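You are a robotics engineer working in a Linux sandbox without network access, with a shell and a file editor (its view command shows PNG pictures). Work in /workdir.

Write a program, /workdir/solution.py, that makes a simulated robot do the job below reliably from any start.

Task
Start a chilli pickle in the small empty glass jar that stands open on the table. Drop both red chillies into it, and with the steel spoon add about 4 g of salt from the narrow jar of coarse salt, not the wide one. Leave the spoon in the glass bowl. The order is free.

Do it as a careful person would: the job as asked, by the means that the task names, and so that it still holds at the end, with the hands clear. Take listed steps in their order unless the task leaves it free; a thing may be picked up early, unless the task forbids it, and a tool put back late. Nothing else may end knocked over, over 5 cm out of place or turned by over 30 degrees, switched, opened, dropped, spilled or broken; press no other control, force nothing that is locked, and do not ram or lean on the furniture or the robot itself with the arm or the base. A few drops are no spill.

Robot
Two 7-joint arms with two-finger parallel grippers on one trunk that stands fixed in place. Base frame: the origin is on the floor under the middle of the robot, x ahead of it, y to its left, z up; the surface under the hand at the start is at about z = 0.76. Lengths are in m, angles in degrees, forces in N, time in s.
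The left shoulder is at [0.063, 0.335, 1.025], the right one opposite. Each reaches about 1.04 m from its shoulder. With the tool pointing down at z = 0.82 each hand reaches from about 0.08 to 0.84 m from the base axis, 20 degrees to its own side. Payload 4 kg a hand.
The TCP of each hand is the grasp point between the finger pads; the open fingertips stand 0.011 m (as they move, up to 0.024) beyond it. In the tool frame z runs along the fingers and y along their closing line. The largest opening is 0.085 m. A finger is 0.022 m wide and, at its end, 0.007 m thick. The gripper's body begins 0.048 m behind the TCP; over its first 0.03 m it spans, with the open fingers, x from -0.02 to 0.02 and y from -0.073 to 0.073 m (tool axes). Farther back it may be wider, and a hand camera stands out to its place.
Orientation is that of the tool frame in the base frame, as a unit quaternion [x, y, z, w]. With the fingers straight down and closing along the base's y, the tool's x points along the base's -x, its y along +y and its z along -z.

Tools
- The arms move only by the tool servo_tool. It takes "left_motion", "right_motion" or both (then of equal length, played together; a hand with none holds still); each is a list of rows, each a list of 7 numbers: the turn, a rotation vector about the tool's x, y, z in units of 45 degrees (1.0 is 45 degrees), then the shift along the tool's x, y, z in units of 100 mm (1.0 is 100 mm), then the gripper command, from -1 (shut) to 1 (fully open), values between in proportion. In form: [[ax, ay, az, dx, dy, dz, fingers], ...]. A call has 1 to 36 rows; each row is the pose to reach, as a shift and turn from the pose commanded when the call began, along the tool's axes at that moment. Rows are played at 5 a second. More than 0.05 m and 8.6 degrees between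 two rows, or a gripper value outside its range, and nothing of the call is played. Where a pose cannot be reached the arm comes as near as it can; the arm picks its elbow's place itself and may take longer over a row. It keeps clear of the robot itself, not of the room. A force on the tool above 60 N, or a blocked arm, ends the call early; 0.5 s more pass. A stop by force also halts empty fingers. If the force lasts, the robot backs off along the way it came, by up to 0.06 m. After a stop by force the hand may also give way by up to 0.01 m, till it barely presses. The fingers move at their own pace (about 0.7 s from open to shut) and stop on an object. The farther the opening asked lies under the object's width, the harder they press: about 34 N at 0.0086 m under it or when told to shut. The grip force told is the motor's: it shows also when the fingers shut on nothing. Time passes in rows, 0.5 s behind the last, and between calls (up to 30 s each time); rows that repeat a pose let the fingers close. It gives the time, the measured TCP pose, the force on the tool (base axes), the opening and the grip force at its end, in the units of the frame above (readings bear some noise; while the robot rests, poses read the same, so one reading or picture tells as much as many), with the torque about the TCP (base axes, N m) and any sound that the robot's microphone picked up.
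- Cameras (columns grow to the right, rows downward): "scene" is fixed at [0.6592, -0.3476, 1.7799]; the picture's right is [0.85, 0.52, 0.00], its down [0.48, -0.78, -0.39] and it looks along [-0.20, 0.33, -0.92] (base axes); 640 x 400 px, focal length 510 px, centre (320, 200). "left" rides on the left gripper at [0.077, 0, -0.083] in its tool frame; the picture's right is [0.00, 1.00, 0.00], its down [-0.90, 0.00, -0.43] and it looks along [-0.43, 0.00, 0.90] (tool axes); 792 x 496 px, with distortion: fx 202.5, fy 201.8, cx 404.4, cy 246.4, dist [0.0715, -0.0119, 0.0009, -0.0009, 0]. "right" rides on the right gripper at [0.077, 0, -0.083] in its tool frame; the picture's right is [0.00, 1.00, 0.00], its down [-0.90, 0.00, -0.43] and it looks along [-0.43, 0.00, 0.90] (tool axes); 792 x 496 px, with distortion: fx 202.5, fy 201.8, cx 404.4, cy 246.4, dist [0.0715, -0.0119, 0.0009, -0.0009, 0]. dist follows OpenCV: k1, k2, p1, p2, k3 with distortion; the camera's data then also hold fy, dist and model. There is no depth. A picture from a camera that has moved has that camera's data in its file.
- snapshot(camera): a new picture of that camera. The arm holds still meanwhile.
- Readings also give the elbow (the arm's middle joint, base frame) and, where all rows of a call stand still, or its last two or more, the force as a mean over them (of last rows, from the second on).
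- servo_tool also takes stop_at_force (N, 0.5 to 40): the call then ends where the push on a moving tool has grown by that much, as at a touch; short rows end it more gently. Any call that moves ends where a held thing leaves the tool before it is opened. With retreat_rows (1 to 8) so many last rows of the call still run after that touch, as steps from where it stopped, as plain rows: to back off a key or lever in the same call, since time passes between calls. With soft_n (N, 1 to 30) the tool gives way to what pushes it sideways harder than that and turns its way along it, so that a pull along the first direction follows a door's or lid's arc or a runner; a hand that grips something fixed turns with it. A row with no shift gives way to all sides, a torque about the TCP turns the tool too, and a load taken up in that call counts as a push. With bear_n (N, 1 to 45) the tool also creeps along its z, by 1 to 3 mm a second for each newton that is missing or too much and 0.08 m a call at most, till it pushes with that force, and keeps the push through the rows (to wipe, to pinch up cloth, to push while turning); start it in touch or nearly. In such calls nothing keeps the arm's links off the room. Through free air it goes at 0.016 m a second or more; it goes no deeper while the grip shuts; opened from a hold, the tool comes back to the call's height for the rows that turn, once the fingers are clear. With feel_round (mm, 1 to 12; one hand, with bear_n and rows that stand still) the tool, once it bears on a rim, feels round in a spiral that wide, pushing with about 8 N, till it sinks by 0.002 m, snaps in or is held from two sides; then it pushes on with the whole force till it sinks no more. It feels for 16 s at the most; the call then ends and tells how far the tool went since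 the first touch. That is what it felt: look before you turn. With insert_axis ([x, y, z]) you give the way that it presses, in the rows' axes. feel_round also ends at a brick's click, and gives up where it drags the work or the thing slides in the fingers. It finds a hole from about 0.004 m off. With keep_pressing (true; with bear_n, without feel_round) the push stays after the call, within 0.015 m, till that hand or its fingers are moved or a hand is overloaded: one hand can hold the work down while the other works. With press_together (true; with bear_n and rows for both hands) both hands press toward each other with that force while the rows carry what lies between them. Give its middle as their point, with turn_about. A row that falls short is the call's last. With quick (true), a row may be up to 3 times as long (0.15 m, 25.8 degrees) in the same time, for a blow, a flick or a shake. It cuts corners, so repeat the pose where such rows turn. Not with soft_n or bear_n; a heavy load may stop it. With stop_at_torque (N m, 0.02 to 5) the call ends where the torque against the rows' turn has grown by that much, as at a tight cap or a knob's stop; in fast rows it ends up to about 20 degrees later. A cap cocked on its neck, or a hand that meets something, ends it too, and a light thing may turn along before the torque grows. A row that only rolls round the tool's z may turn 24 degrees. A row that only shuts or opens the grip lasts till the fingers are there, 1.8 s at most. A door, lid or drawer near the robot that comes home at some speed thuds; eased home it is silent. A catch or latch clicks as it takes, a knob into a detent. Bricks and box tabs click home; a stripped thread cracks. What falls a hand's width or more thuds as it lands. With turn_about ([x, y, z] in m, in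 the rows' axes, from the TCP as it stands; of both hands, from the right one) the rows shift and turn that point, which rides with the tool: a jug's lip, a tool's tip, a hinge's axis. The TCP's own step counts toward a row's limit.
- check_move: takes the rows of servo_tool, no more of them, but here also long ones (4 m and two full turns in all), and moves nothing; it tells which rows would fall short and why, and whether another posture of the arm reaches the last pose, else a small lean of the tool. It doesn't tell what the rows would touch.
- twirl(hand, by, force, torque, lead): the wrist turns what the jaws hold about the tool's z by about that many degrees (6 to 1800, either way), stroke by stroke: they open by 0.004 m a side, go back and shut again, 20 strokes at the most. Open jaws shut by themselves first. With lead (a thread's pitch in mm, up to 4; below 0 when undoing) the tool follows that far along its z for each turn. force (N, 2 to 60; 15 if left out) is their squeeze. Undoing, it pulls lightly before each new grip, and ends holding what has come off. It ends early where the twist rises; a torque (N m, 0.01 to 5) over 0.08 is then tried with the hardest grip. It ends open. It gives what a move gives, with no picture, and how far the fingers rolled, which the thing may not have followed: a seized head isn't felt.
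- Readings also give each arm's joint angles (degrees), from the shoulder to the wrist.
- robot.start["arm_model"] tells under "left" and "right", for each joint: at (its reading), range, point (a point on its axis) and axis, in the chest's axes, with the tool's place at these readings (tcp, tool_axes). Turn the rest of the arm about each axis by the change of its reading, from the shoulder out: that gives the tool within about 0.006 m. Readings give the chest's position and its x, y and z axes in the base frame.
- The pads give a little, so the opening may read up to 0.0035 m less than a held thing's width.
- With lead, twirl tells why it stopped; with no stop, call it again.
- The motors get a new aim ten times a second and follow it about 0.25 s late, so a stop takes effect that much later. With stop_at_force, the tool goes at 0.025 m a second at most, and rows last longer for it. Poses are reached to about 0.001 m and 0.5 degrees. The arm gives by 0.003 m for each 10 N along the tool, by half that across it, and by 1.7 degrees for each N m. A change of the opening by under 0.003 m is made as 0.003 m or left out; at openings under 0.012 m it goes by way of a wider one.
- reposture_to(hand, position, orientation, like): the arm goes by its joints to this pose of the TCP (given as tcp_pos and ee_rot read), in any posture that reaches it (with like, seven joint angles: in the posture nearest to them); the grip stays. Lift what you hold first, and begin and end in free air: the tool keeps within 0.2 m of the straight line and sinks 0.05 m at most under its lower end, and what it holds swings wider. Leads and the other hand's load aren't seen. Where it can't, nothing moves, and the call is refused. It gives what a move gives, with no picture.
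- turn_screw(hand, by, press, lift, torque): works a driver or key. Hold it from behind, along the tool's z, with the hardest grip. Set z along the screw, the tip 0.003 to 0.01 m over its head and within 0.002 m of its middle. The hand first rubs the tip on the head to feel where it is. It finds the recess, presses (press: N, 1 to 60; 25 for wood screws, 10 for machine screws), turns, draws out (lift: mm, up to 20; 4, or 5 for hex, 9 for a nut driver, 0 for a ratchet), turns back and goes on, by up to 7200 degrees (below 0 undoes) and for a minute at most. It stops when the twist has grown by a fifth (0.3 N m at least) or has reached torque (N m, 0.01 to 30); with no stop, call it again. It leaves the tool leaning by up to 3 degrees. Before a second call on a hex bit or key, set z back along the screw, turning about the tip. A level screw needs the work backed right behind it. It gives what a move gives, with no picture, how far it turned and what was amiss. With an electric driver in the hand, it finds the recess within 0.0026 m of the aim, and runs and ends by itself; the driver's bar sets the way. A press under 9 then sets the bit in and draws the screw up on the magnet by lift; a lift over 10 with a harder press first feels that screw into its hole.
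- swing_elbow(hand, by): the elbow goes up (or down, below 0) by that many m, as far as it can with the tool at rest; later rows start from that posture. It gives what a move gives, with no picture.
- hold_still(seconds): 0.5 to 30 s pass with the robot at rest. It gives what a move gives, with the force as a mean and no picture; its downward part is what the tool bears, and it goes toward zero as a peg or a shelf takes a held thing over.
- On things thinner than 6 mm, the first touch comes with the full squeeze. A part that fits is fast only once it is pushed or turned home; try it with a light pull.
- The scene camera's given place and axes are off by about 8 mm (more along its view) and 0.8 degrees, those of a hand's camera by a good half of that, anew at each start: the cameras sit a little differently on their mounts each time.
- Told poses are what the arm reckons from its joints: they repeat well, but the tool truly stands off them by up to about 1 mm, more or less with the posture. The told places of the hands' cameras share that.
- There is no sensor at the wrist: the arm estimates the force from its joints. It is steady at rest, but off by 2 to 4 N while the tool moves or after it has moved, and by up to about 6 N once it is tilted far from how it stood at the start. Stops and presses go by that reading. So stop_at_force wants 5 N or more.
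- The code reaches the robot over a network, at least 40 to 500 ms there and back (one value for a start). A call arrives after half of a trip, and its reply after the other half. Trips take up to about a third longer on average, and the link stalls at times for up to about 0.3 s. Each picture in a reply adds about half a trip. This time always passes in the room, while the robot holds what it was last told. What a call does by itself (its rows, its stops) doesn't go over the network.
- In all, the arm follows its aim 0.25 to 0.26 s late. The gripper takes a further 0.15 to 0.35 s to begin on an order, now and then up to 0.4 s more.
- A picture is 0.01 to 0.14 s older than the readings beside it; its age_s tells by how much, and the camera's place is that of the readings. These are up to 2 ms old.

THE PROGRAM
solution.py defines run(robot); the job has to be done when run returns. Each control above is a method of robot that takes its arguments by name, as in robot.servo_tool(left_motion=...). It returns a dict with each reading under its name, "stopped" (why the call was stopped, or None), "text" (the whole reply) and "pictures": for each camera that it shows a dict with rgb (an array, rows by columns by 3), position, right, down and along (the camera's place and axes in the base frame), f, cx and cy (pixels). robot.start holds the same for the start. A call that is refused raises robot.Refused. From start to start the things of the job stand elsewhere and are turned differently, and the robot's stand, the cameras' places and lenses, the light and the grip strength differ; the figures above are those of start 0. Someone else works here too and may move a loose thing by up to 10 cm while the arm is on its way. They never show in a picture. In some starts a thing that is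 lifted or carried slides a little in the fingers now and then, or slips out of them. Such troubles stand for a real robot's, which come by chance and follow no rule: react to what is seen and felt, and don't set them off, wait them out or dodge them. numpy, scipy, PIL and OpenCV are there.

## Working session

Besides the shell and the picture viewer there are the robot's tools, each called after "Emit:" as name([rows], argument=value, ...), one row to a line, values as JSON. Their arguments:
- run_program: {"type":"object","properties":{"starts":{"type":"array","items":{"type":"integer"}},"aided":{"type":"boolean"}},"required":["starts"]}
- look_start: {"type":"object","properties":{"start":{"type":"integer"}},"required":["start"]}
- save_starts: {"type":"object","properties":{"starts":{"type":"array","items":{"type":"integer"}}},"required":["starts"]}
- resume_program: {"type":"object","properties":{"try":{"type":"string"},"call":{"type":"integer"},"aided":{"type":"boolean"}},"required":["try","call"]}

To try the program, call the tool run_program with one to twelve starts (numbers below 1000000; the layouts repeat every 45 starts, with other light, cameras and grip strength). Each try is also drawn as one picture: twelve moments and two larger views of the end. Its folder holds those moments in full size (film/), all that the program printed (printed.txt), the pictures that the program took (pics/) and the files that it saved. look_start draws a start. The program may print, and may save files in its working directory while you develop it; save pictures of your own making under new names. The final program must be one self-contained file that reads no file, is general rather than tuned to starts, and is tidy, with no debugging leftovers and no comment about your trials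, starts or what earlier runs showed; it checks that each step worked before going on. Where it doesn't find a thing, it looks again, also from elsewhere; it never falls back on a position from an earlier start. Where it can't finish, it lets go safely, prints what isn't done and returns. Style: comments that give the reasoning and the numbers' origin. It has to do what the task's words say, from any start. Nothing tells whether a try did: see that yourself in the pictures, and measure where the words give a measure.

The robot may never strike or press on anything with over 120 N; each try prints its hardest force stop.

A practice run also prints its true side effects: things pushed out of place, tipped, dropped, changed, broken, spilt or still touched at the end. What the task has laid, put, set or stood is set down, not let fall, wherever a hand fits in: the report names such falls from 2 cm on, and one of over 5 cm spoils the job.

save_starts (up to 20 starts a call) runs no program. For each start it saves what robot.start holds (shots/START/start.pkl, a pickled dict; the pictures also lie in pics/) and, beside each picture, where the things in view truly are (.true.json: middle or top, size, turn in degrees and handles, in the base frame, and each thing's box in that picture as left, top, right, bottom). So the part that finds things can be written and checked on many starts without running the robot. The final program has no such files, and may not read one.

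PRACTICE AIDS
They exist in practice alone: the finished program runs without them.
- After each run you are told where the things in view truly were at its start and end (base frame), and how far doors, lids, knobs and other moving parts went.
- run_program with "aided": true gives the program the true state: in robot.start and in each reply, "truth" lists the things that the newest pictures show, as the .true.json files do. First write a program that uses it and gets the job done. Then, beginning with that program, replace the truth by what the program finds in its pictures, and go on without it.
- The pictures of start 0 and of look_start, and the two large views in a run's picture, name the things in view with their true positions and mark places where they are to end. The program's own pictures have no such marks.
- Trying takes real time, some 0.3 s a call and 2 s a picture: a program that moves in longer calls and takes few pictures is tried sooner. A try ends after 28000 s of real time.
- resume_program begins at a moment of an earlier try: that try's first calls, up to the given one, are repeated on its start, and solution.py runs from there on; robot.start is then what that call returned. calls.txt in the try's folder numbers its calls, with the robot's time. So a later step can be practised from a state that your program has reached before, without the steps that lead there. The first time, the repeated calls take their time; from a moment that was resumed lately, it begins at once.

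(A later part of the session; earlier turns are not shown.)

View /workdir/view/a.png

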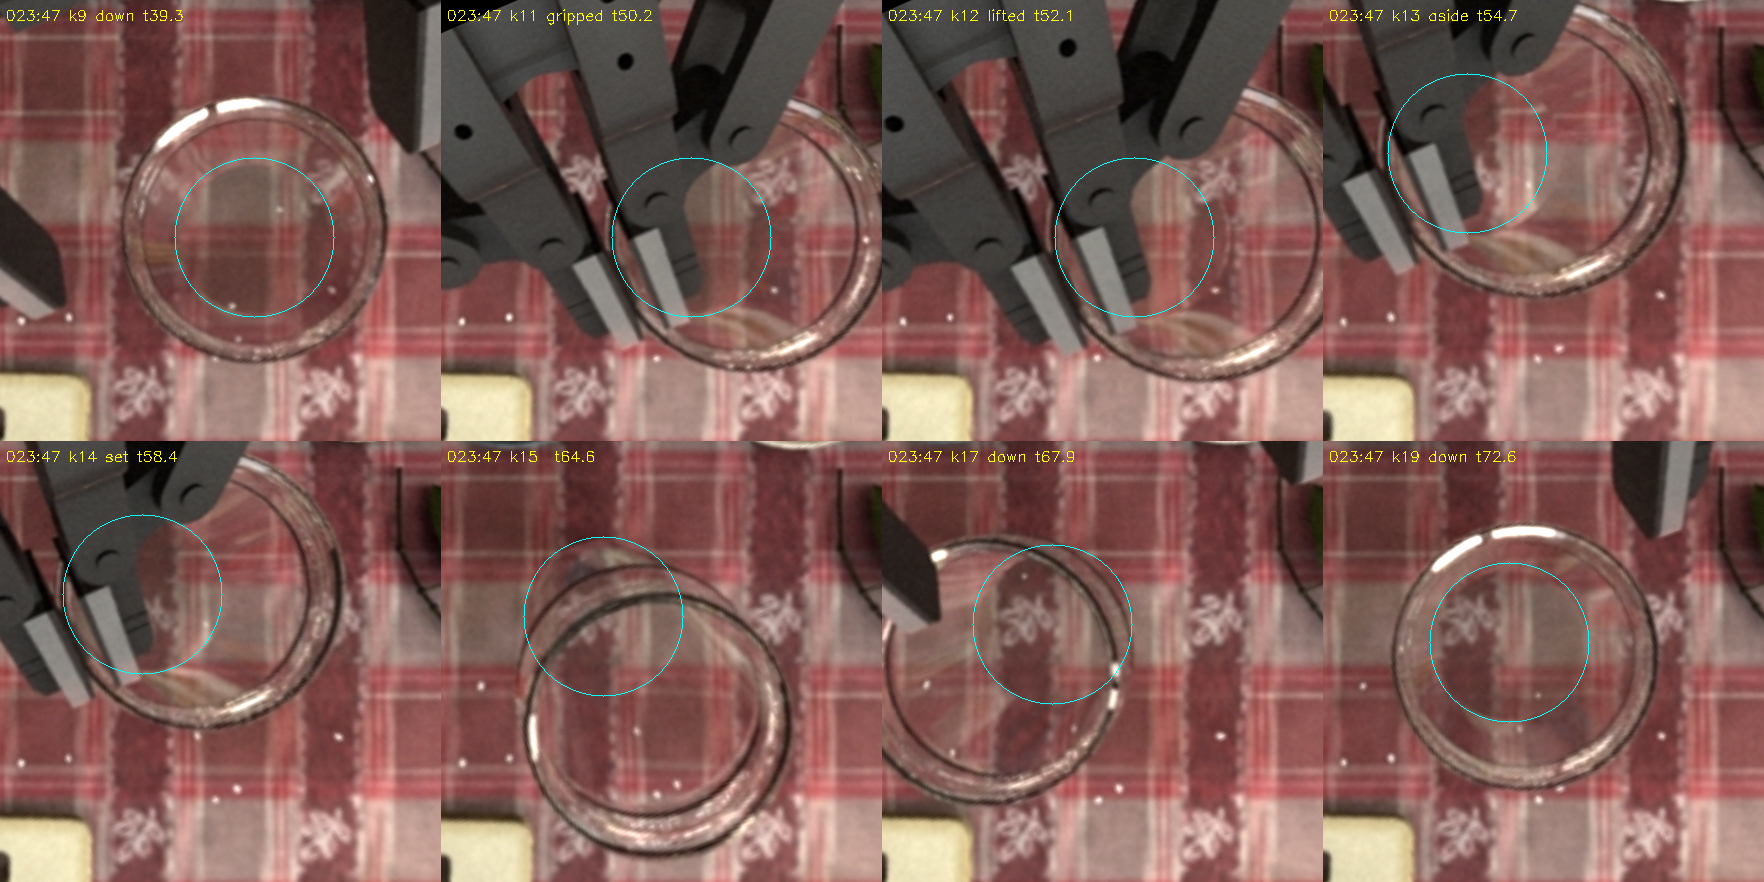

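```bash
cd /workdir && for s in 5 23 18 4; do echo "=== 022 $s"; grep -v "      pic" runs/022_start$s/log.txt | cut -c1-200 | head -30; done; cat runs/023_start5/calls.txt | head -30; cat runs/023_start5/printed.txt
```

```text
=== 022 5
salt jar [0.8176 0.2278 0.8835] 0.55
glass bowl [0.6886 0.1073 0.8114] 0.47
empty jar [ 0.871  -0.0737  0.878 ] 0.55
   cand [ 0.332 -0.128  0.766] len 0.070 w 0.0129 str 2.51
   cand [ 0.397 -0.393  0.766] len 0.064 w 0.0113 str 2.61
   spoon [6.4386 7.2294 0.059  0.0006] 0.52
STEP look 16.2
   check empty jar [ 0.87   -0.0737  0.878 ] [-0.0011  0.      0.    ] 0.76 dip 67 [[0.87, -0.073, 0.819]]
   grains [[-148.0, 22.0], [-131.0, -98.0], [-106.0, 51.0], [-102.0, -32.0], [-100.0, -2.0], [-95.0, -83.0], [-93.0, -107.0], [-80.0, 1.0], [-74.0, -10.0], [-60.0, -158.0], [-24.0, 104.0], [-20.0, 61.
   spot [0.032 0.048 0.   ] 0.058 0.047 0.102
   check empty jar [ 0.8709 -0.0743  0.878 ] [ 0.0009 -0.0006  0.    ] 0.72 dip 79 [[0.87, -0.073, 0.819]]
   grasp right empty jar 0.0055 20.4 [2.5, 1.2, 0.5] 44.6
   set None [0.6, 0.4, -2.6] [0.03094588 0.04885564 0.00095126]
   truth [[0.902, -0.026, 0.82]]
   slid None [2.2, 0.5, -1.4] [0.22, 0.05, 0.05] [-0.00065412  0.00115564  0.00055126]
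   check empty jar [ 0.8816 -0.0618  0.878 ] [ 0.0112  0.0115 -0.0007] 0.52 dip 67 [[0.882, -0.059, 0.82]]
   check empty jar [ 0.8826 -0.0529  0.878 ] [0.001  0.0088 0.    ] 0.74 dip 62 [[0.881, -0.054, 0.819]]
   check empty jar [ 0.8801 -0.0555  0.878 ] [-0.0025 -0.0026  0.    ] 0.74 dip 60 [[0.879, -0.055, 0.819]]
   grains [[-159.0, 4.0], [-141.0, -116.0], [-117.0, 33.0], [-112.0, -50.0], [-111.0, -20.0], [-105.0, -101.0], [-103.0, -125.0], [-90.0, -17.0], [-85.0, -28.0], [-56.0, -170.0], [-47.0, -29.0], [-46.
   spot [ 0.008 -0.01   0.   ] 0.013 0.046 0.084
   check empty jar [ 0.8277 -0.1079  0.878 ] [-0.0524 -0.0524  0.    ] -0.0 dip 79 [[0.855, -0.049, 0.82]]
   wider [ 0.8546 -0.0485  0.878 ] 0.59
   check empty jar [ 0.8581 -0.0441  0.878 ] [0.0035 0.0044 0.    ] 0.62 dip 77 [[0.857, -0.041, 0.819]]
   check empty jar [ 0.8576 -0.0456  0.878 ] [-0.0005 -0.0015  0.    ] 0.71 dip 67 [[0.857, -0.044, 0.82]]
   grains [[-136.0, -7.0], [-119.0, -126.0], [-94.0, 23.0], [-90.0, -60.0], [-88.0, -30.0], [-82.0, -112.0], [-80.0, -135.0], [-67.0, -27.0], [-62.0, -38.0], [-24.0, -39.0], [-24.0, -37.0], [-12.0, 75
   spot [0.04  0.016 0.   ] 0.044 0.046 0.105
   check empty jar [ 0.852  -0.0397  0.878 ] [-0.0056  0.0059  0.    ] 0.73 dip 78 [[0.851, -0.039, 0.82]]
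   check empty jar [ 0.8459 -0.0398  0.878 ] [-0.0062 -0.0001  0.    ] 0.67 dip 77 [[0.846, -0.04, 0.819]]
   check empty jar [ 0.846  -0.0414  0.878 ] [ 0.0002 -0.0015  0.    ] 0.65 dip 78 [[0.847, -0.039, 0.82]]
STEP footing 80.0
=== 022 23
salt jar [0.9653 0.3084 0.8835] 0.47
glass bowl [0.639  0.158  0.8114] 0.5
empty jar [ 0.7926 -0.0211  0.878 ] 0.57
   cand [ 0.283 -0.265  0.766] len 0.068 w 0.0107 str 2.31
   cand [ 0.424 -0.105  0.766] len 0.060 w 0.0085 str 2.55
   cand [ 0.735 -0.22   0.766] len 0.040 w 0.0058 str 1.75
   spoon [5.7153 6.9366 0.0579 0.001 ] 0.47
STEP look 17.6
   check empty jar [ 0.793 -0.021  0.878] [0.0004 0.0002 0.    ] 0.79 dip 67 [[0.792, -0.021, 0.819]]
   grains [[-127.0, -139.0], [-121.0, 19.0], [-103.0, -100.0], [-78.0, 49.0], [-75.0, -34.0], [-73.0, -4.0], [-67.0, -86.0], [-65.0, -109.0], [-52.0, -1.0], [-45.0, -12.0], [-34.0, -169.0], [-26.0, -1
   spot [-0.034  0.04   0.   ] 0.057 0.045 0.104
   check empty jar [ 0.7929 -0.0215  0.878 ] [-0.0001 -0.0006  0.    ] 0.74 dip 77 [[0.792, -0.021, 0.819]]
   grasp right empty jar 0.0057 21.2 [-2.3, -0.7, -0.8] 48.0
   set None [-2.7, -0.8, -2.9] [-0.03400183  0.04029705 -0.00024874]
   truth [[0.758, 0.018, 0.82]]
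   slid None [-2.2, -0.2, -2.1] [-0.06, -0.33, -0.01] [0.00059817 0.00069705 0.00045126]
   check empty jar [ 0.785  -0.0243  0.878 ] [-0.0085 -0.003  -0.0006] 0.74 dip 67 [[0.783, -0.027, 0.82]]
   check empty jar [ 0.7838 -0.0243  0.878 ] [-0.0012  0.      0.    ] 0.7 dip 70 [[0.784, -0.022, 0.82]]
   grains [[-118.0, -136.0], [-112.0, 23.0], [-94.0, -96.0], [-69.0, 52.0], [-66.0, -31.0], [-64.0, -0.0], [-58.0, -82.0], [-56.0, -105.0], [-42.0, -4.0], [-40.0, -10.0], [-24.0, -168.0], [-17.0, -159
STEP footing 67.8
   later [[0.822, -0.026, 0.82]]
   later [[0.836, -0.016, 0.82]]
=== 022 18
salt jar [1.0083 0.4823 0.8835] 0.27
glass bowl [0.7635 0.1382 0.8114] 0.55
empty jar [0.9961 0.1295 0.878 ] 0.54
   cand [ 0.618 -0.206  0.766] len 0.061 w 0.0127 str 2.75
   cand [0.628 0.45  0.766] len 0.045 w 0.0194 str 1.87
   cand [ 0.833 -0.463  0.766] len 0.066 w 0.0169 str 2.50
   spoon [51.1813  6.4391  0.0583  0.0007] 0.48
STEP look 15.7
   check empty jar [0.9951 0.1287 0.878 ] [-0.001  -0.0007  0.    ] 0.76 dip 55 [[0.996, 0.13, 0.819]]
   grains [[-88.0, -29.0], [-67.0, 67.0], [-45.0, -62.0], [-33.0, -45.0], [-25.0, -84.0], [-21.0, -49.0], [0.0, -152.0], [16.0, -116.0], [21.0, 16.0], [23.0, -11.0], [35.0, -131.0], [73.0, -29.0], [10
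   spot [-0.022  0.     0.   ] 0.022 0.046 0.064
   check empty jar [0.9979 0.1282 0.878 ] [ 0.0028 -0.0005  0.    ] 0.69 dip 71 [[0.996, 0.13, 0.819]]
   grasp left empty jar 0.0063 23.7 [2.2, -2.2, 1.7] 40.5
   set None [0.1, -2.4, 1.1] [-0.02457495 -0.0000857  -0.00069671]
   truth [[0.973, 0.127, 0.82]]
   slid None [-1.1, -1.9, -0.2] [0.02, 0.05, 0.14] [-0.00397495  0.0002143  -0.00079671]
   check empty jar [0.9941 0.1393 0.878 ] [-0.0007  0.0108  0.0004] 0.28 dip 55 [[1.012, 0.137, 0.82]]
   wider [1.0112 0.1365 0.878 ] 0.61
   check empty jar [1.0158 0.1396 0.878 ] [0.0046 0.0031 0.    ] 0.66 dip 51 [[1.015, 0.137, 0.82]]
   grains [[-108.0, -39.0], [-87.0, 57.0], [-76.0, -33.0], [-66.0, -73.0], [-53.0, -56.0], [-46.0, -96.0], [-42.0, -60.0], [-20.0, -162.0], [-13.0, -2.0], [-4.0, -127.0], [0.0, -9.0], [14.0, -142.0], 
   spot [0.018 0.034 0.   ] 0.038 0.046 0.064
   check empty jar [1.0073 0.1364 0.878 ] [-0.0085 -0.0032  0.    ] 0.62 dip 70 [[1.005, 0.14, 0.819]]
   check empty jar [1.0034 0.1388 0.878 ] [-0.0039  0.0024  0.    ] 0.7 dip 73 [[1.006, 0.139, 0.819]]
   check empty jar [1.0116 0.1386 0.878 ] [ 0.0082 -0.0002  0.    ] 0.62 dip 55 [[1.012, 0.137, 0.82]]
   check empty jar [1.0127 0.1326 0.878 ] [ 0.0012 -0.006   0.    ] 0.68 dip 53 [[1.012, 0.137, 0.82]]
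   check empty jar [1.0158 0.1359 0.878 ] [0.003  0.0033 0.    ] 0.72 dip 52 [[1.013, 0.138, 0.82]]
   grains [[-107.0, -36.0], [-87.0, 60.0], [-66.0, -68.0], [-64.0, -71.0], [-64.0, -69.0], [-53.0, -53.0], [-46.0, -92.0], [-42.0, -57.0], [-20.0, -159.0], [-4.0, -123.0], [-5.0, -9.0], [-2.0, 50.0], 
   spot [-0.038  0.022  0.   ] 0.049 0.045 0.055
   LATE left 0.0044 0.4 69.2
   check empty jar [1.0046 0.1335 0.878 ] [-0.0112 -0.0024  0.    ] 0.21 dip 70 [[1.0, 0.127, 0.819]]
=== 022 4
salt jar [0.9809 0.263  0.8835] 0.43
glass bowl [0.6385 0.2568 0.8114] 0.49
empty jar [0.6632 0.0846 0.878 ] 0.57
   cand [ 0.263 -0.261  0.766] len 0.065 w 0.0111 str 2.51
   cand [ 0.249 -0.008  0.766] len 0.069 w 0.0099 str 2.52
   spoon [6.8221 6.1348 0.0565 0.0004] 0.46
STEP look 18.2
   check empty jar [0.6636 0.0846 0.878 ] [0.0004 0.     0.    ] 0.79 dip 68 [[0.664, 0.085, 0.819]]
   grains [[-35.0, 148.0], [25.0, -106.0], [49.0, 42.0], [53.0, -10.0], [61.0, -92.0], [63.0, -115.0], [75.0, -7.0], [132.0, 95.0], [140.0, 35.0], [156.0, -3.0], [164.0, -73.0], [164.0, -21.0]] [[0.66
STEP footing 39.2
   later [[0.664, 0.085, 0.819]]
   later [[0.664, 0.085, 0.819]]
1 5.2 s servo_tool
2 5.4 s snapshot
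3 10.7 s servo_tool
4 11.0 s snapshot
5 13.3 s servo_tool
6 13.6 s snapshot
7 16.9 s servo_tool
8 17.1 s snapshot
9 29.7 s servo_tool
10 30.0 s snapshot
11 31.5 s servo_tool
12 31.7 s snapshot
13 33.1 s servo_tool
14 33.3 s snapshot
15 35.1 s servo_tool
16 35.3 s snapshot
17 37.6 s servo_tool
18 37.9 s snapshot
19 39.1 s servo_tool
20 39.4 s snapshot
21 41.7 s servo_tool
22 41.9 s snapshot
23 43.2 s servo_tool
24 43.4 s snapshot
25 46.5 s servo_tool
26 46.7 s snapshot
27 47.1 s snapshot
28 49.4 s servo_tool
29 51.3 s servo_tool
30 53.5 s servo_tool
```

View /workdir/runs/023_start5/film.png

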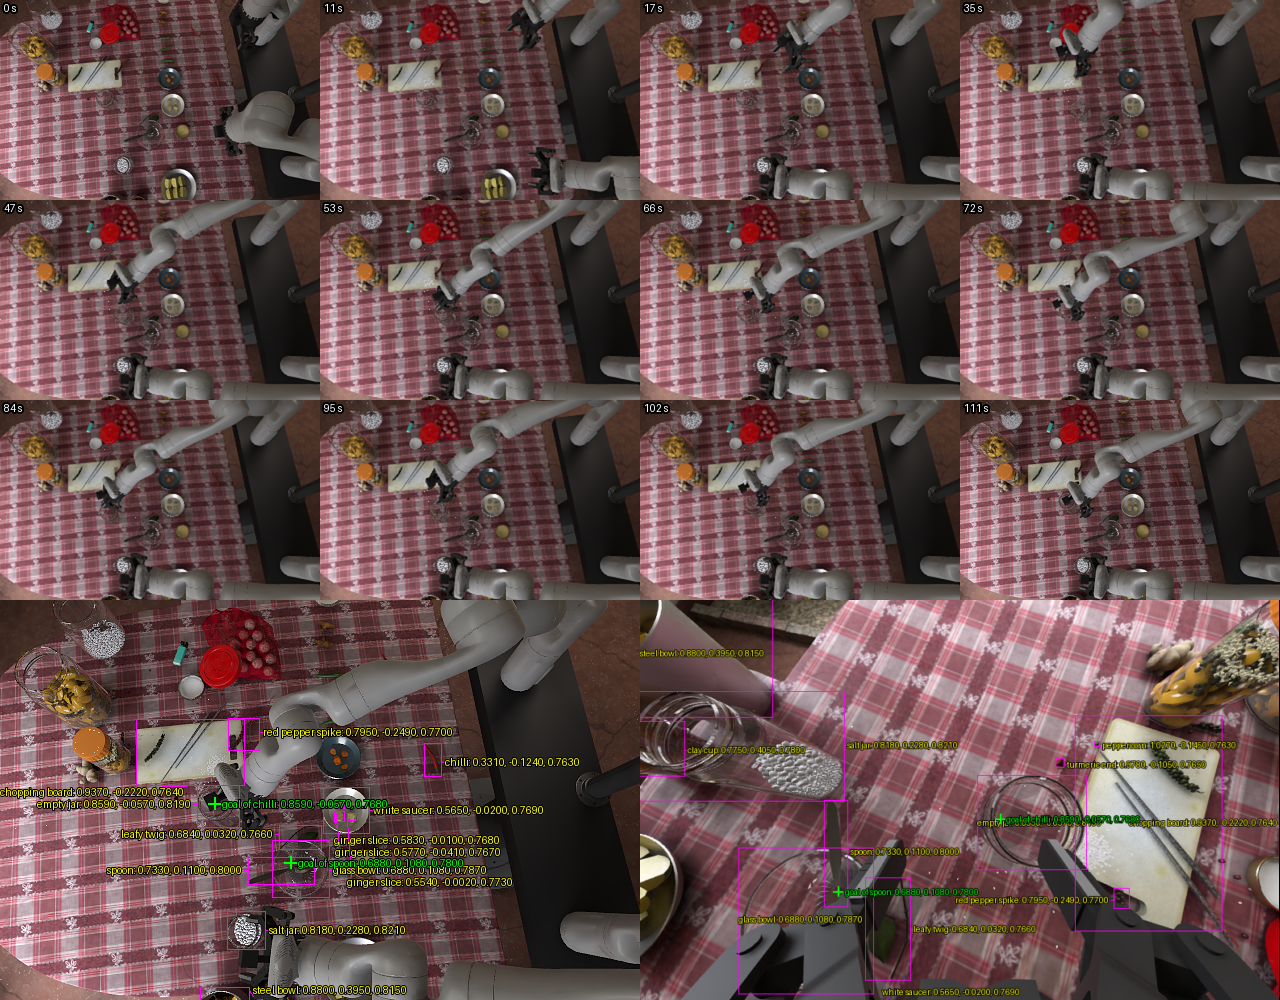

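```bash
cd /workdir && cat /tmp/tr.py; python3 /tmp/tr.py 021_start18 021_start29 021_start4 021_start6 021_start47 020_start23 019_start20 019_start12 2>&1 | cut -c1-1500
```

```text
import pickle,sys,glob,numpy as np
for d in sys.argv[1:]:
    try: M=pickle.load(open('/workdir/runs/'+d+'/metas.pkl','rb'))
    except Exception as e: print(d,e); continue
    last=None; out=[]
    for m in M:
        t=next((t for t in m['truth'] or [] if t['name']=='empty jar'),None)
        if t and (t['centre'],t['yaw'])!=last: last=(t['centre'],t['yaw']); out.append((m['time'],*t['centre'],t['yaw'],t['tilt']))
    print(d,'end',M[-1]['time'],out)
021_start18 end 445.1 [(0.0, 0.996, 0.13, 0.819, -10.0, 0), (208.1, 0.996, 0.122, 0.82, -23.0, 1), (228.8, 1.012, 0.144, 0.819, -9.0, 0), (231.7, 1.015, 0.154, 0.819, -10.0, 0), (237.0, 1.016, 0.158, 0.819, -10.0, 0), (252.0, 1.017, 0.158, 0.819, -10.0, 0), (277.2, 1.023, 0.183, 0.819, -17.0, 0), (445.1, 0.999, 0.115, 0.82, -17.0, 1), (445.1, 0.999, 0.112, 0.82, -16.0, 1)]
021_start29 end 397.7 [(0.0, 0.783, 0.048, 0.819, 115.0, 0), (126.8, 0.796, 0.052, 0.819, 113.0, 0), (128.1, 0.797, 0.053, 0.819, 113.0, 0), (139.6, 0.804, 0.058, 0.819, 113.0, 0), (143.2, 0.807, 0.057, 0.819, 113.0, 0), (154.4, 0.807, 0.059, 0.819, 116.0, 0), (160.2, 0.801, 0.066, 0.819, 117.0, 0), (173.5, 0.796, 0.072, 0.819, 118.0, 0), (179.7, 0.789, 0.081, 0.819, 120.0, 0), (190.0, 0.788, 0.081, 0.819, 121.0, 0), (202.0, 0.798, 0.081, 0.819, 121.0, 0), (202.0, 0.799, 0.081, 0.819, 121.0, 0), (204.7, 0.809, 0.085, 0.819, 121.0, 0), (204.7, 0.81, 0.086, 0.819, 121.0, 0), (211.1, 0.833, 0.095, 0.819, 120.0, 0), (211.1, 0.834, 0.096, 0.819, 120.0, 0), (211.1, 0.836, 0.096, 0.819, 120.0, 0), (216.4, 0.848, 0.101, 0.819, 120.0, 0), (377.8, 0.784, 0.049, 0.819, 117.0, 0)]
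021_start4 end 356.1 [(0.0, 0.664, 0.085, 0.819, 146.0, 0), (155.8, 0.665, 0.102, 0.819, 140.0, 0), (157.4, 0.665, 0.104, 0.819, 139.0, 0), (157.4, 0.665, 0.106, 0.819, 138.0, 0), (163.7, 0.666, 0.119, 0.819, 134.0, 0), (166.6, 0.663, 0.122, 0.819, 134.0, 0), (172.5, 0.662, 0.121, 0.819, 133.0, 0), (178.3, 0.654, 0.129, 0.819, 133.0, 0), (186.8, 0.652, 0.131, 0.819, 133.0, 0), (197.3, 0.644, 0.14, 0.819, 133.0, 0), (210.8, 0.639, 0.148, 0.819, 129.0, 0), (214.8, 0.636, 0.151, 0.819, 129.0, 0), (224.9, 0.629, 0.158, 0.819, 129.0, 0), (232.9, 0.625, 0.159, 0.819, 128.0, 0), (244.4, 0.623, 0.16, 0.819, 129.0, 0), (256.0, 0.619, 0.161, 0.819, 126.0, 0), (270.0, 0.612, 0.162, 0.819, 124.0, 0), (283.9, 0.611, 0.158, 0.819, 123.0, 0), (283.9, 0.61, 0.159, 0.819, 123.0, 0), (287.5, 0.607, 0.163, 0.819, 123.0, 0), (295.3, 0.606, 0.161, 0.819, 121.0, 0), (302.0, 0.606, 0.159, 0.819, 121.0, 0), (316.8, 0.604, 0.161, 0.819, 121.0, 0), (320.1, 0.604, 0.162, 0.819, 120.0, 0), (327.1, 0.603, 0.164, 0.819, 119.0, 0), (328.9, 0.602, 0.164, 0.819, 119.0, 0), (333.9, 0.605, 0.16, 0.819, 119.0, 0), (338.5, 0.602, 0.164, 0.819, 119.0, 0), (341.4, 0.603, 0.163, 0.819, 119.0, 0), (356.1, 0.662, 0.085, 0.819, 119.0, 0)]
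021_start6 end 294.8 [(0.0, 0.783, -0.034, 0.819, 82.0, 0), (118.4, 0.784, -0.034, 0.819, 81.0, 0), (120.5, 0.784, -0.032, 0.819, 82.0, 0), (129.7, 0.792, -0.024, 0.819, 73.0, 0), (130.7, 0.796, -0.023, 0.819, 73.0, 0), (130.7, 0.797, -0.022, 0.819, 72.0, 0), (137.8, 0.821, -0.011, 0.819, 66.0, 0), (140.0, 0.822, -0.01, 0.819, 65.0, 0), (145.1, 0.831, 0.0, 0.819, 62.0, 0), (151.4, 0.847, 0.004, 0.819, 58.0, 0), (294.8, 0.785, -0.034, 0.819, 57.0, 0)]
021_start47 end 312.5 [(0.0, 0.686, -0.063, 0.819, 106.0, 0), (148.5, 0.683, -0.051, 0.819, 105.0, 0), (161.4, 0.675, -0.026, 0.819, 104.0, 0), (166.3, 0.674, -0.02, 0.819, 104.0, 0), (179.3, 0.668, 0.002, 0.819, 104.0, 0), (189.6, 0.665, 0.007, 0.819, 104.0, 0), (195.6, 0.663, 0.009, 0.819, 104.0, 0), (205.8, 0.661, 0.009, 0.819, 105.0, 0), (212.6, 0.659, 0.008, 0.819, 105.0, 0), (227.9, 0.656, 0.006, 0.819, 103.0, 0), (227.9, 0.657, 0.008, 0.819, 103.0, 0), (230.9, 0.659, 0.008, 0.819, 100.0, 0), (233.6, 0.661, 0.008, 0.819, 98.0, 0), (235.7, 0.662, 0.008, 0.819, 95.0, 0), (238.9, 0.665, 0.01, 0.819, 91.0, 0), (246.4, 0.663, 0.01, 0.819, 89.0, 0), (255.4, 0.661, 0.009, 0.819, 89.0, 0), (274.1, 0.656, 0.006, 0.819, 88.0, 0), (274.1, 0.655, 0.005, 0.819, 88.0, 0), (278.0, 0.655, 0.009, 0.819, 88.0, 0), (285.0, 0.653, 0.005, 0.819, 88.0, 0), (285.0, 0.652, 0.003, 0.819, 88.0, 0), (290.6, 0.649, -0.001, 0.819, 88.0, 0), (293.7, 0.649, 0.0, 0.819, 88.0, 0), (297.2, 0.649, 0.002, 0.819, 87.0, 0), (312.5, 0.686, -0.059, 0.819, 88.0, 0)]
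020_start23 end 440.1 [(0.0, 0.792, -0.021, 0.819, 154.0, 0), (174.4, 0.798, -0.027, 0.819, 149.0, 0), (185.7, 0.782, 0.0, 0.82, 152.0, 1), (190.5, 0.799, 0.021, 0.82, 154.0, 1), (205.0, 0.841, 0.023, 0.819, 155.0, 1), (212.4, 0.824, 0.032, 0.819, 158.0, 1), (221.3, 0.814, 0.073, 0.819, 157.0, 1), (230.6, 0.809, 0.076, 0.82, 158.0, 1), (239.8, 0.807, 0.08, 0.82, 153.0, 1), (252.8, 0.773, 0.07, 0.82, 151.0, 1), (252.8, 0.772, 0.065, 0.819, 152.0, 1), (255.3, 0.756, 0.055, 0.819, 149.0, 1), (258.6, 0.749, 0.049, 0.82, 149.0, 1), (262.8, 0.743, 0.056, 0.82, 152.0, 2), (266.3, 0.732, 0.04, 0.82, 147.0, 1), (272.5, 0.735, 0.034, 0.82, 143.0, 1), (272.5, 0.732, 0.028, 0.819, 142.0, 0), (276.1, 0.727, 0.016, 0.82, 139.0, 1), (281.0, 0.719, 0.021, 0.82, 145.0, 2), (283.7, 0.709, 0.022, 0.82, 150.0, 1), (286.4, 0.713, 0.023, 0.819, 153.0, 1), (290.0, 0.703, 0.021, 0.82, 156.0, 1), (290.0, 0.703, 0.02, 0.82, 151.0, 1), (290.0, 0.703, 0.028, 0.82, 150.0, 1), (290.0, 0.703, 0.03, 0.819, 150.0, 1), (290.0, 0.703, 0.032, 0.82, 150.0, 1), (296.3, 0.7, 0.048, 0.82, 152.0, 1), (300.1, 0.707, 0.042, 0.82, 155.0, 1), (302.4, 0.71, 0.033, 0.819, 149.0, 0), (302.4, 0.717, 0.044, 0.82, 151.0, 1), (302.4, 0.719, 0.047, 0.82, 151.0, 1), (302.4, 0.714, 0.049, 0.82, 151.0, 0), (302.4, 0.705, 0.05, 0.82, 151.0, 1), (307.6, 0.715, 0.044, 0.82, 150.0, 1), (311.3, 0.706, 0.035, 0.82, 147.0, 1), (314.2, 0.711, 0.044, 0.82, 154.0, 1), (317.0, 0.722, 0.043, 0.819, 154.0, 0), (317.0, 0.723, 0.042, 0.82, 153.0
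019_start20 end 227.3 [(0.0, 0.832, 0.019, 0.819, 5.0, 0), (192.7, 0.828, 0.02, 0.82, 7.0, 1), (197.3, 0.838, 0.019, 0.819, 11.0, 1), (208.5, 0.857, 0.03, 0.819, 18.0, 1), (208.5, 0.861, 0.032, 0.819, 17.0, 0), (210.3, 0.849, 0.041, 0.82, 18.0, 1), (212.9, 0.851, 0.037, 0.82, 16.0, 1), (215.1, 0.844, 0.039, 0.819, 24.0, 1), (217.6, 0.845, 0.04, 0.819, 24.0, 1), (223.6, 0.871, 0.043, 0.819, 21.0, 1), (223.6, 0.87, 0.044, 0.82, 19.0, 2), (225.0, 0.88, 0.049, 0.82, 17.0, 1), (225.0, 0.881, 0.046, 0.82, 17.0, 2), (227.3, 0.886, 0.042, 0.819, 13.0, 0), (227.3, 0.887, 0.041, 0.819, 13.0, 0)]
019_start12 end 263.9 [(0.0, 0.661, -0.008, 0.819, 75.0, 0), (155.8, 0.655, 0.002, 0.819, 76.0, 0), (170.1, 0.652, 0.009, 0.819, 76.0, 0), (184.3, 0.649, 0.01, 0.819, 76.0, 0), (202.8, 0.656, 0.011, 0.819, 74.0, 0), (210.9, 0.659, 0.01, 0.819, 74.0, 0), (218.4, 0.661, 0.009, 0.819, 73.0, 0), (229.7, 0.666, 0.007, 0.819, 73.0, 0), (232.6, 0.662, 0.01, 0.819, 73.0, 0), (239.0, 0.66, 0.015, 0.819, 74.0, 0), (239.0, 0.659, 0.016, 0.819, 74.0, 0), (254.5, 0.654, 0.022, 0.819, 74.0, 0), (254.5, 0.654, 0.023, 0.819, 74.0, 0), (257.6, 0.651, 0.029, 0.819, 74.0, 0)]
```

```bash
cd /workdir && cat src/40_seeing.py src/47_jar.py; cat src/20_camera.py
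```

```text
# ---------------------------------------------------------------- finding the things

# Radius and height of the dark line that each vessel's rim draws, and the radius of its body.
RIMS = {"empty jar": (0.0344, 0.878, 0.040), "salt jar": (0.0305, 0.8835, 0.0375), "glass bowl": (0.0638, 0.8114, 0.065)}
BED = 0.797                 # height of the salt's surface in the standing jar
POD_RADIUS = 0.0045
WORKTOP = np.array([0.72, 0.0]), 0.6        # middle and half width of the part of the table that is in reach


def shade(picture):
    """Log brightness in the mix of colours in which the cloth's red and white nearly cancel,
    so that what darkens the cloth stands out."""
    return np.log(picture.rgb.astype(np.float32) + 8) @ np.float32([3.0, -1.4, -0.6])


def slid(image, rows, columns):
    """Each cell gets the value that lies so many cells on."""
    return cv2.warpAffine(image, np.float32([[1, 0, columns], [0, 1, rows]]), image.shape[::-1],
                          flags=cv2.INTER_LINEAR | cv2.WARP_INVERSE_MAP)


def ring_votes(picture, grid, radius, z):
    """For a ring round each cell: the share of it that shows as a thin dark line (0 to 1), and
    the weight of that finding, which grows with sharpness and with how much of the ring is in view."""
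    points = grid.points(z)
    pixel = picture.grain(points)
    weight = (picture.shows(points) * np.minimum(1, 0.0017 / pixel) ** 2).astype(np.float32)
    flat = blur(picture.sample(blur(shade(picture), 0.5), points), 0.0011 / grid.step)
    scale = (0.002 / grid.step) ** 2
    xx, yy, xy = (cv2.Sobel(flat, cv2.CV_32F, a, b, scale=scale / 4) for a, b in ((0, 2), (2, 0), (1, 1)))
    votes, total = np.zeros((2,) + grid.shape, np.float32)
    for c, s, _ in circle((0, 0, 0), 1, n=48).astype(np.float32):
        across = c * c * xx + 2 * c * s * xy + s * s * yy
        along = xx + yy - across
        dark = np.clip((across - np.abs(along)) / 0.08, -0.5, 1)       # clipped, so a strong edge counts no more
        votes += slid(dark * weight, c * radius / grid.step, s * radius / grid.step)
        total += slid(weight, c * radius / grid.step, s * radius / grid.step)
    return votes / 48, total / 48


def vessel_scores(pictures, name, grid, apart=()):
    """How well that vessel's rim fits round each cell: about 0.5 for the real one, under 0.25 for chance.
    It is a mean over the pictures, and a ring at another height shows in one of them at the most.
    The salt jar must also show its white salt."""
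    votes, total = np.sum([ring_votes(p, grid, *RIMS[name][:2]) for p in pictures], 0)
    score, points = votes / (total + 0.25), grid.points(BED)
    if name == "salt jar":
        white = np.clip((0.5 - fused(pictures, [redness(p) for p in pictures], points)) / 0.3, 0, 1)
        score *= 0.4 + 0.6 * blur(white, 0.01 / grid.step)
    for other in apart:
        score[np.linalg.norm(points[..., :2] - other[:2], axis=-1) < 0.06] = 0
    return score


def find_vessel(pictures, name, near, reach, apart=()):
    """The best place for that vessel's rim within reach of near, and its score."""
    grid = Grid.around(near, reach + RIMS[name][0] + 0.006, 0.001 if reach < 0.05 else 0.002)
    within = np.abs(grid.points(0)[..., :2] - near[:2]).max(-1) <= reach
    cell, best = peak(vessel_scores(pictures, name, grid, apart) * within)
    return grid.at(cell, RIMS[name][1]), best


def redness(picture):
    """How much redder than grey each pixel is, in units of the cloth's range in this picture:
    0 for its palest threads, 1 for its reddest. That takes out the camera's colour cast."""
    red = np.log(picture.rgb.astype(np.float32) + 8) @ np.float32([1, -1, 0])
    points = Grid((0.25, -0.45), (1.1, 0.4), 0.005).points(TABLE)
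    cloth = picture.sample(red, points)[picture.shows(points)]
    cloth = cloth[cloth > 0.02] if np.sum(cloth > 0.02) > 500 else np.array([0.1, 0.75])
    pale, deep = np.percentile(cloth, [8, 88])
    return (red - pale) / (deep - pale)


def fused(pictures, images, points):
    """Mean of the pictures' values at these points, with the sharper ones counting more."""
    weights = [p.shows(points) * (0.002 / p.grain(points)) ** 3 for p in pictures]
    values = [p.sample(image, points) for p, image in zip(pictures, images)]
    return np.float32(np.sum(np.multiply(weights, values), 0) / (sum(weights) + 1e-6))


def find_chillies(pictures, grid):
    """Red pods, reddest first: about 70 by 9 mm and twice as red as the cloth, which the dark spikes
    of pepper are not. Each comes as a pose on its middle, x along it; from afar they blur to 17 mm."""
    points = grid.points(TABLE + POD_RADIUS + 0.0015)
    red = blur(fused(pictures, [redness(p) for p in pictures], points), 0.001 / grid.step)
    parts = ndimage.label(cv2.morphologyEx(np.uint8(red > 1.55), cv2.MORPH_CLOSE, np.ones((3, 3))))[0]
    pods = []
    for k in 1 + np.flatnonzero(np.bincount(parts.ravel())[1:] * grid.step ** 2 > 0.00015):
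        body, strength = points[parts == k], np.percentile(red[parts == k], 80)
        centre = body.mean(0)
        axis = np.linalg.svd(body - centre, full_matrices=False)[2][0]
        side = np.cross(UP, axis)
        s, t = (body - centre) @ axis, (body - centre) @ side
        bend = np.polyfit(s, t, 2)
        length, width = np.ptp(s), 3.5 * np.std(t - np.polyval(bend, s))
        if 0.035 < length < 0.1 and width < 0.025: DEBUG('   cand', centre.round(3), 'len %.3f w %.4f str %.2f' % (length, width, strength))
        if 0.048 < length < 0.09 and width < 0.02 and strength > 1.95:
            middle = centre + bend[2] * side - 0.0015 * UP
            pods.append((strength, pose(middle, axes(UP, axis + bend[1] * side))))
    return [pod for _, pod in sorted(pods, key=lambda found: -found[0])]


def red_in_jar(picture, rim):
    """Area (square m) of chilli red within the jar's outline."""
    outline = np.vstack([circle([*rim[:2], z], 0.036, n=24) for z in (TABLE, rim[2])])
    within = cv2.fillConvexPoly(np.zeros(picture.rgb.shape[:2], np.uint8), cv2.convexHull(np.int32(picture.project(outline))), 1)
    pixel = np.linalg.norm(outline.mean(0) - picture.eye) / picture.focal[0]
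    return float(np.sum(within * picture.free() * (blur(redness(picture), 0.6) > 1.55)) * pixel ** 2)


# The salt jar's frame: origin in the middle of its mouth, z up its axis, x away from the hand.
JAR_HEIGHT = 0.1225
# Seen from the hand that holds it, the glass draws dark lines along the rim, the far side of the
# neck's foot and the near side of the shoulder. Rows: radius, depth under the rim, from and to (degrees).
JAR_LINES = ((0.0303, 0, -180, 180), (0.029, 0.0145, -80, 80), (0.0362, 0.027, 125, 235))
JAR_RIM_EDGES = ((0.0313, 0, -180, 180), (0.028, 0, -180, 180))


def held_jar_poses(x):
    """Poses in the tool frame from rows of: the mouth (3) and the axis' lean back toward the hand."""
    poses = np.tile(np.eye(4), (len(x), 1, 1))
    poses[:, :3, :3] = Rotation.from_euler("Y", x[:, 3], degrees=True).as_matrix() @ axes([1, 0, 0], [0, 0, 1])
    poses[:, :3, 3] = x[:, :3]
    return poses


def fit_held_jar(picture, guess):
    """The jar's pose in the hand, from that hand's own picture, and how well it fits (up to 1)."""
    grey = np.log(picture.rgb.astype(np.float32).mean(2) + 10)
    dark = np.tanh((blur(grey, 6) - blur(grey, 1.8)) / 0.25)
    slope = np.dstack([cv2.Sobel(blur(grey, 1), cv2.CV_32F, a, b, scale=1 / 8) for a, b in ((1, 0), (0, 1))])

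    def arcs(x, rows, ahead=0.0):
        points = np.array([r * heading(np.linspace(a, b, 48) + ahead, np.zeros(48)).T - d * UP for r, d, a, b in rows])
        poses = (picture.tool @ held_jar_poses(x))[:, None]
        return points @ poses[..., :3, :3].swapaxes(-1, -2) + poses[..., None, :3, 3]

    def lines(x):
        return picture.sample(dark, arcs(x, JAR_LINES)).mean((1, 2))

    def edges(x):
        points = arcs(x, JAR_RIM_EDGES)
        run = picture.project(arcs(x, JAR_RIM_EDGES, 1.0)) - picture.project(points)
        run /= np.linalg.norm(run, axis=-1, keepdims=True)
        g = picture.sample(slope, points)
        across, along = np.abs(g[..., 0] * run[..., 1] - g[..., 1] * run[..., 0]), np.abs(np.sum(g * run, -1))
        return np.tanh((across - 2 * along) / 0.12).mean((1, 2))

    # A jar that slides turns about the pads, which lie at the TCP, and moves along its axis or out of them.
    lean = np.degrees(np.arctan2(-guess[2, 2], guess[0, 2]))
    trials = np.array([[*turn([0, 1, 0], more) @ (guess[:3, 3] + up * guess[:3, 2] + out * guess[:3, 0]), lean + more]
                       for more in np.arange(-16, 16.1, 1) for up in np.arange(-0.022, 0.0101, 0.001)
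                       for out in np.arange(-0.006, 0.0061, 0.002)])
    starts, rough = [[*guess[:3, 3], lean]], lines(trials)
    for _ in range(6):
        starts.append(trials[np.argmax(rough)])
        rough[np.all(np.abs(trials - starts[-1]) < [0.0015, 1, 0.0015, 2.5], 1)] = -1

    def score(x):
        return (edges(x) + lines(x)) / 2

    fits = [climb(score, start, [0.0007, 0.0007, 0.0007, 1.2], tries=120) for start in starts]
    fits = [climb(score, start, [0.0005, 0.0003, 0.0005, 1.0], tries=120) for start, _ in fits]
    best, fit = max(fits, key=lambda found: found[1])
    DEBUG('   held jar', best.round(4), round(fit, 2), [round(f, 2) for _, f in fits])
    return held_jar_poses(best[None])[0], fit

# ---------------------------------------------------------------- cameras

class Picture:
    """One picture with its camera. mount (shift and rotation vector, camera axes) is the
    correction to the told place; all pictures of a camera share the same array."""

    def __init__(self, data, mount, name, tool, opening):
        self.name, self.mount, self.tool, self.opening = name, mount, tool, opening
        self.rgb = np.ascontiguousarray(data["rgb"])
        told = np.column_stack([data["right"], data["down"], data["along"]])
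        self.told = pose(data["position"], Rotation.from_matrix(told).as_matrix())
        self.focal = np.array([data["f"], data.get("fy", data["f"])])
        self.centre = np.array([data["cx"], data["cy"]]) - 0.5
        self.dist = np.array(data.get("dist", np.zeros(5)), float)
        self.cover = []         # balls (x, y, z, radius) round what the hand holds, where that is in the way

    def place(self, mount=None):
        m = self.mount if mount is None else mount
        return self.told @ pose(m[:3], Rotation.from_rotvec(m[3:]).as_matrix())

    @property
    def eye(self):
        return self.place()[:3, 3]

    def project(self, points):
        c = carry(inverse(self.place()), points)
        x, y = np.moveaxis(c[..., :2] / np.maximum(c[..., 2:], 1e-4), -1, 0)
        r = np.minimum(x * x + y * y, 6.0)      # beyond the corners the polynomial folds back
        k1, k2, p1, p2 = self.dist[:4]
        g = 1 + k1 * r + k2 * r * r
        return np.stack([x * g + 2 * p1 * x * y + p2 * (r + 2 * x * x),
                         y * g + 2 * p2 * x * y + p1 * (r + 2 * y * y)], -1) * self.focal + self.centre

    def bearings(self, pixels):
        """Lines of sight in the camera's own axes."""
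        seen = ((np.asarray(pixels, float) - self.centre) / self.focal).reshape(-1, 1, 2)
        flat = cv2.undistortPointsIter(seen, np.eye(3), self.dist, None, None, (1, 20, 0))[:, 0]
        return np.column_stack([flat, np.ones(len(flat))])

    def on_level(self, pixels, z):
        T = self.place()
        rays = self.bearings(pixels) @ T[:3, :3].T
        return T[:3, 3] + rays * ((z - T[2, 3]) / rays[:, 2])[:, None]

    def sample(self, image, points):
        pixels = self.project(points).astype(np.float32)
        count = pixels.size // 2
        flat = np.resize(pixels, (-(-count // 512), 512, 2))        # remap takes no very long rows
        values = cv2.remap(image, flat, None, cv2.INTER_LINEAR).reshape((-1,) + image.shape[2:])
        return values[:count].reshape(pixels.shape[:-1] + image.shape[2:])

    def free(self):
        """1 where the picture shows the room and not the camera's own gripper. The outline is that
        of a finger and its link (y and z in mm, on the tool's upper face), drawn 3 mm too large."""
        mask = np.ones(self.rgb.shape[:2], np.uint8)
        half = 500 * self.opening
        tip = 25 - 13 * (half / 42.5) ** 3          # the fingers draw back as they open
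        side = np.array([[0, -44], [0.75 * half - 3, -42], [0.75 * half - 3, tip - 19], [half - 4, tip], [half + 9, tip],
                         [half + 15, tip - 13], [half + 16, tip - 39], [half + 31, tip - 42], [half + 37, tip - 47],
                         [64 + half / 3, -62], [64 + half / 3, -75], [0, -75]])
        shapes = [carry(self.tool, np.column_stack([np.full(len(side), 11), side * [sign, 1]]) / 1000) for sign in (-1, 1)]
        shapes += [circle(centre, radius, centre - self.eye, 16) for *centre, radius in self.cover
                   if (centre - self.eye) @ self.told[:3, 2] > radius]
        for shape in shapes:
            cv2.fillPoly(mask, [np.int32(self.project(shape))], 0)
        return mask

    def shows(self, points):
        return self.sample(self.free().astype(np.float32), points) > 0.99

    def grain(self, points):
        """Size of a pixel at these points, on a level surface (mean of both directions)."""
        rays = np.asarray(points) - self.eye
        distance = np.linalg.norm(rays, axis=-1)
        return distance / self.focal[0] / np.sqrt(np.maximum(-rays[..., 2] / distance, 0.05))


class Grid:
    """Level raster in the base frame: rows run along x, columns along y."""

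    def __init__(self, low, high, step):
        self.low, self.step = np.array(low[:2], float), step
        self.shape = tuple(int(round((b - a) / step)) + 1 for a, b in zip(low[:2], high[:2]))

    @classmethod
    def around(cls, centre, reach, step):
        return cls(np.array(centre[:2]) - reach, np.array(centre[:2]) + reach, step)

    def points(self, z):
        cells = np.moveaxis(np.indices(self.shape), 0, -1)
        return self.at(cells, z)

    def at(self, cells, z):
        xy = self.low + np.asarray(cells, float) * self.step
        return np.concatenate([xy, np.full(xy.shape[:-1] + (1,), z)], -1)

    def cell(self, points):
        return (np.asarray(points)[..., :2] - self.low) / self.step


def blur(image, sigma):
    return cv2.GaussianBlur(image, (0, 0), sigma)


def peak(score):
    """Place of the highest value, to a fraction of a cell."""
    i, j = np.unravel_index(np.argmax(score), score.shape)
    place = np.array([i, j], float)
    if 0 < i < score.shape[0] - 1 and 0 < j < score.shape[1] - 1:
        for k, (a, b, c) in enumerate((score[i - 1:i + 2, j], score[i, j - 1:j + 2])):
            place[k] += 0.5 * (a - c) / min(a - 2 * b + c, -1e-9)
    return place, float(score[i, j])


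def cloth_matches(a, b, reach):
    """Spots of the tablecloth seen in both pictures, as lines of sight in each. reach (cells)
    stays under half of the pattern's 4 cm repeat."""
    grid = Grid((0.15, -0.7), (1.25, 0.7), 0.002)
    points = grid.points(TABLE)
    grains = [p.grain(points) for p in (a, b)]
    usable = a.shows(points) & b.shows(points) & (np.maximum(*grains) < 0.0045)
    half = 13
    usable = cv2.erode(usable.astype(np.uint8), np.ones((2 * half + 7,) * 2, np.uint8), borderValue=0)
    usable[:half + reach + 1] = usable[-half - reach - 1:] = 0
    usable[:, :half + reach + 1] = usable[:, -half - reach - 1:] = 0
    if not usable.any():
        return None
    flat = [blur(p.sample(np.log(p.rgb[..., 1].astype(np.float32) + 12), points), 0.9) for p in (a, b)]
    flat = [f - blur(f, 6) for f in flat]
    corners = cv2.goodFeaturesToTrack(flat[0], 150, 0.02, 12, mask=usable, blockSize=13)
    found = []
    for j, i in [] if corners is None else corners[:, 0].astype(int):
        w = half + reach
        score = cv2.matchTemplate(flat[1][i - w:i + w + 1, j - w:j + w + 1],
                                  flat[0][i - half:i + half + 1, j - half:j + half + 1], cv2.TM_CCOEFF_NORMED)
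        place, best = peak(score)
        if best > 0.75 and np.abs(place - reach).max() < reach - 0.5:
            found.append([i, j, i + place[0] - reach, j + place[1] - reach, np.hypot(grains[0][i, j], grains[1][i, j])])
    if len(found) < 8:
        return None
    found = np.array(found)
    return (a, b, a.bearings(a.project(grid.at(found[:, :2], TABLE))),
            b.bearings(b.project(grid.at(found[:, 2:4], TABLE))), found[:, 4])


def calibrate(pictures, mounts):
    """Finds how each camera sits on its mount: with the right mounts, a spot of the cloth lies
    at the same place in all pictures. The priors are the told errors of the cameras. Returns the
    number of spots that agree."""
    names = sorted({p.name for p in pictures})
    spread = np.tile([0.003, 0.003, 0.006, 0.006, 0.006, 0.006], len(names))

    def misfit(x, pairs):
        trial = dict(zip(names, (x * spread).reshape(-1, 6)))
        parts = [x]
        for a, b, seen_a, seen_b, size in pairs:
            spots = []
            for p, seen in ((a, seen_a), (b, seen_b)):
                T = p.place(trial[p.name])
                rays = seen @ T[:3, :3].T
                spots.append(T[:2, 3] + rays[:, :2] * ((TABLE - T[2, 3]) / rays[:, 2:]))
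            error = (spots[0] - spots[1]) / (0.3 * size[:, None] + 0.0003)
            parts.append((error / (1 + np.sum(error ** 2, 1, keepdims=True) / 4) ** 0.35).ravel())
        return np.concatenate(parts)

    x = np.concatenate([mounts[n] for n in names]) / spread
    agreeing = 0
    for reach in (10, 4):
        pairs = [m for a, b in itertools.combinations(pictures, 2) for m in [cloth_matches(a, b, reach)] if m]
        if not pairs:
            break
        fit = least_squares(misfit, x, args=(pairs,), max_nfev=25)
        x = fit.x
        for n, m in zip(names, (x * spread).reshape(-1, 6)):
            mounts[n][:] = m
        agreeing = int(np.sum(np.hypot(*fit.fun[len(x):].reshape(-1, 2).T) < 1.2))
    return agreeing
```

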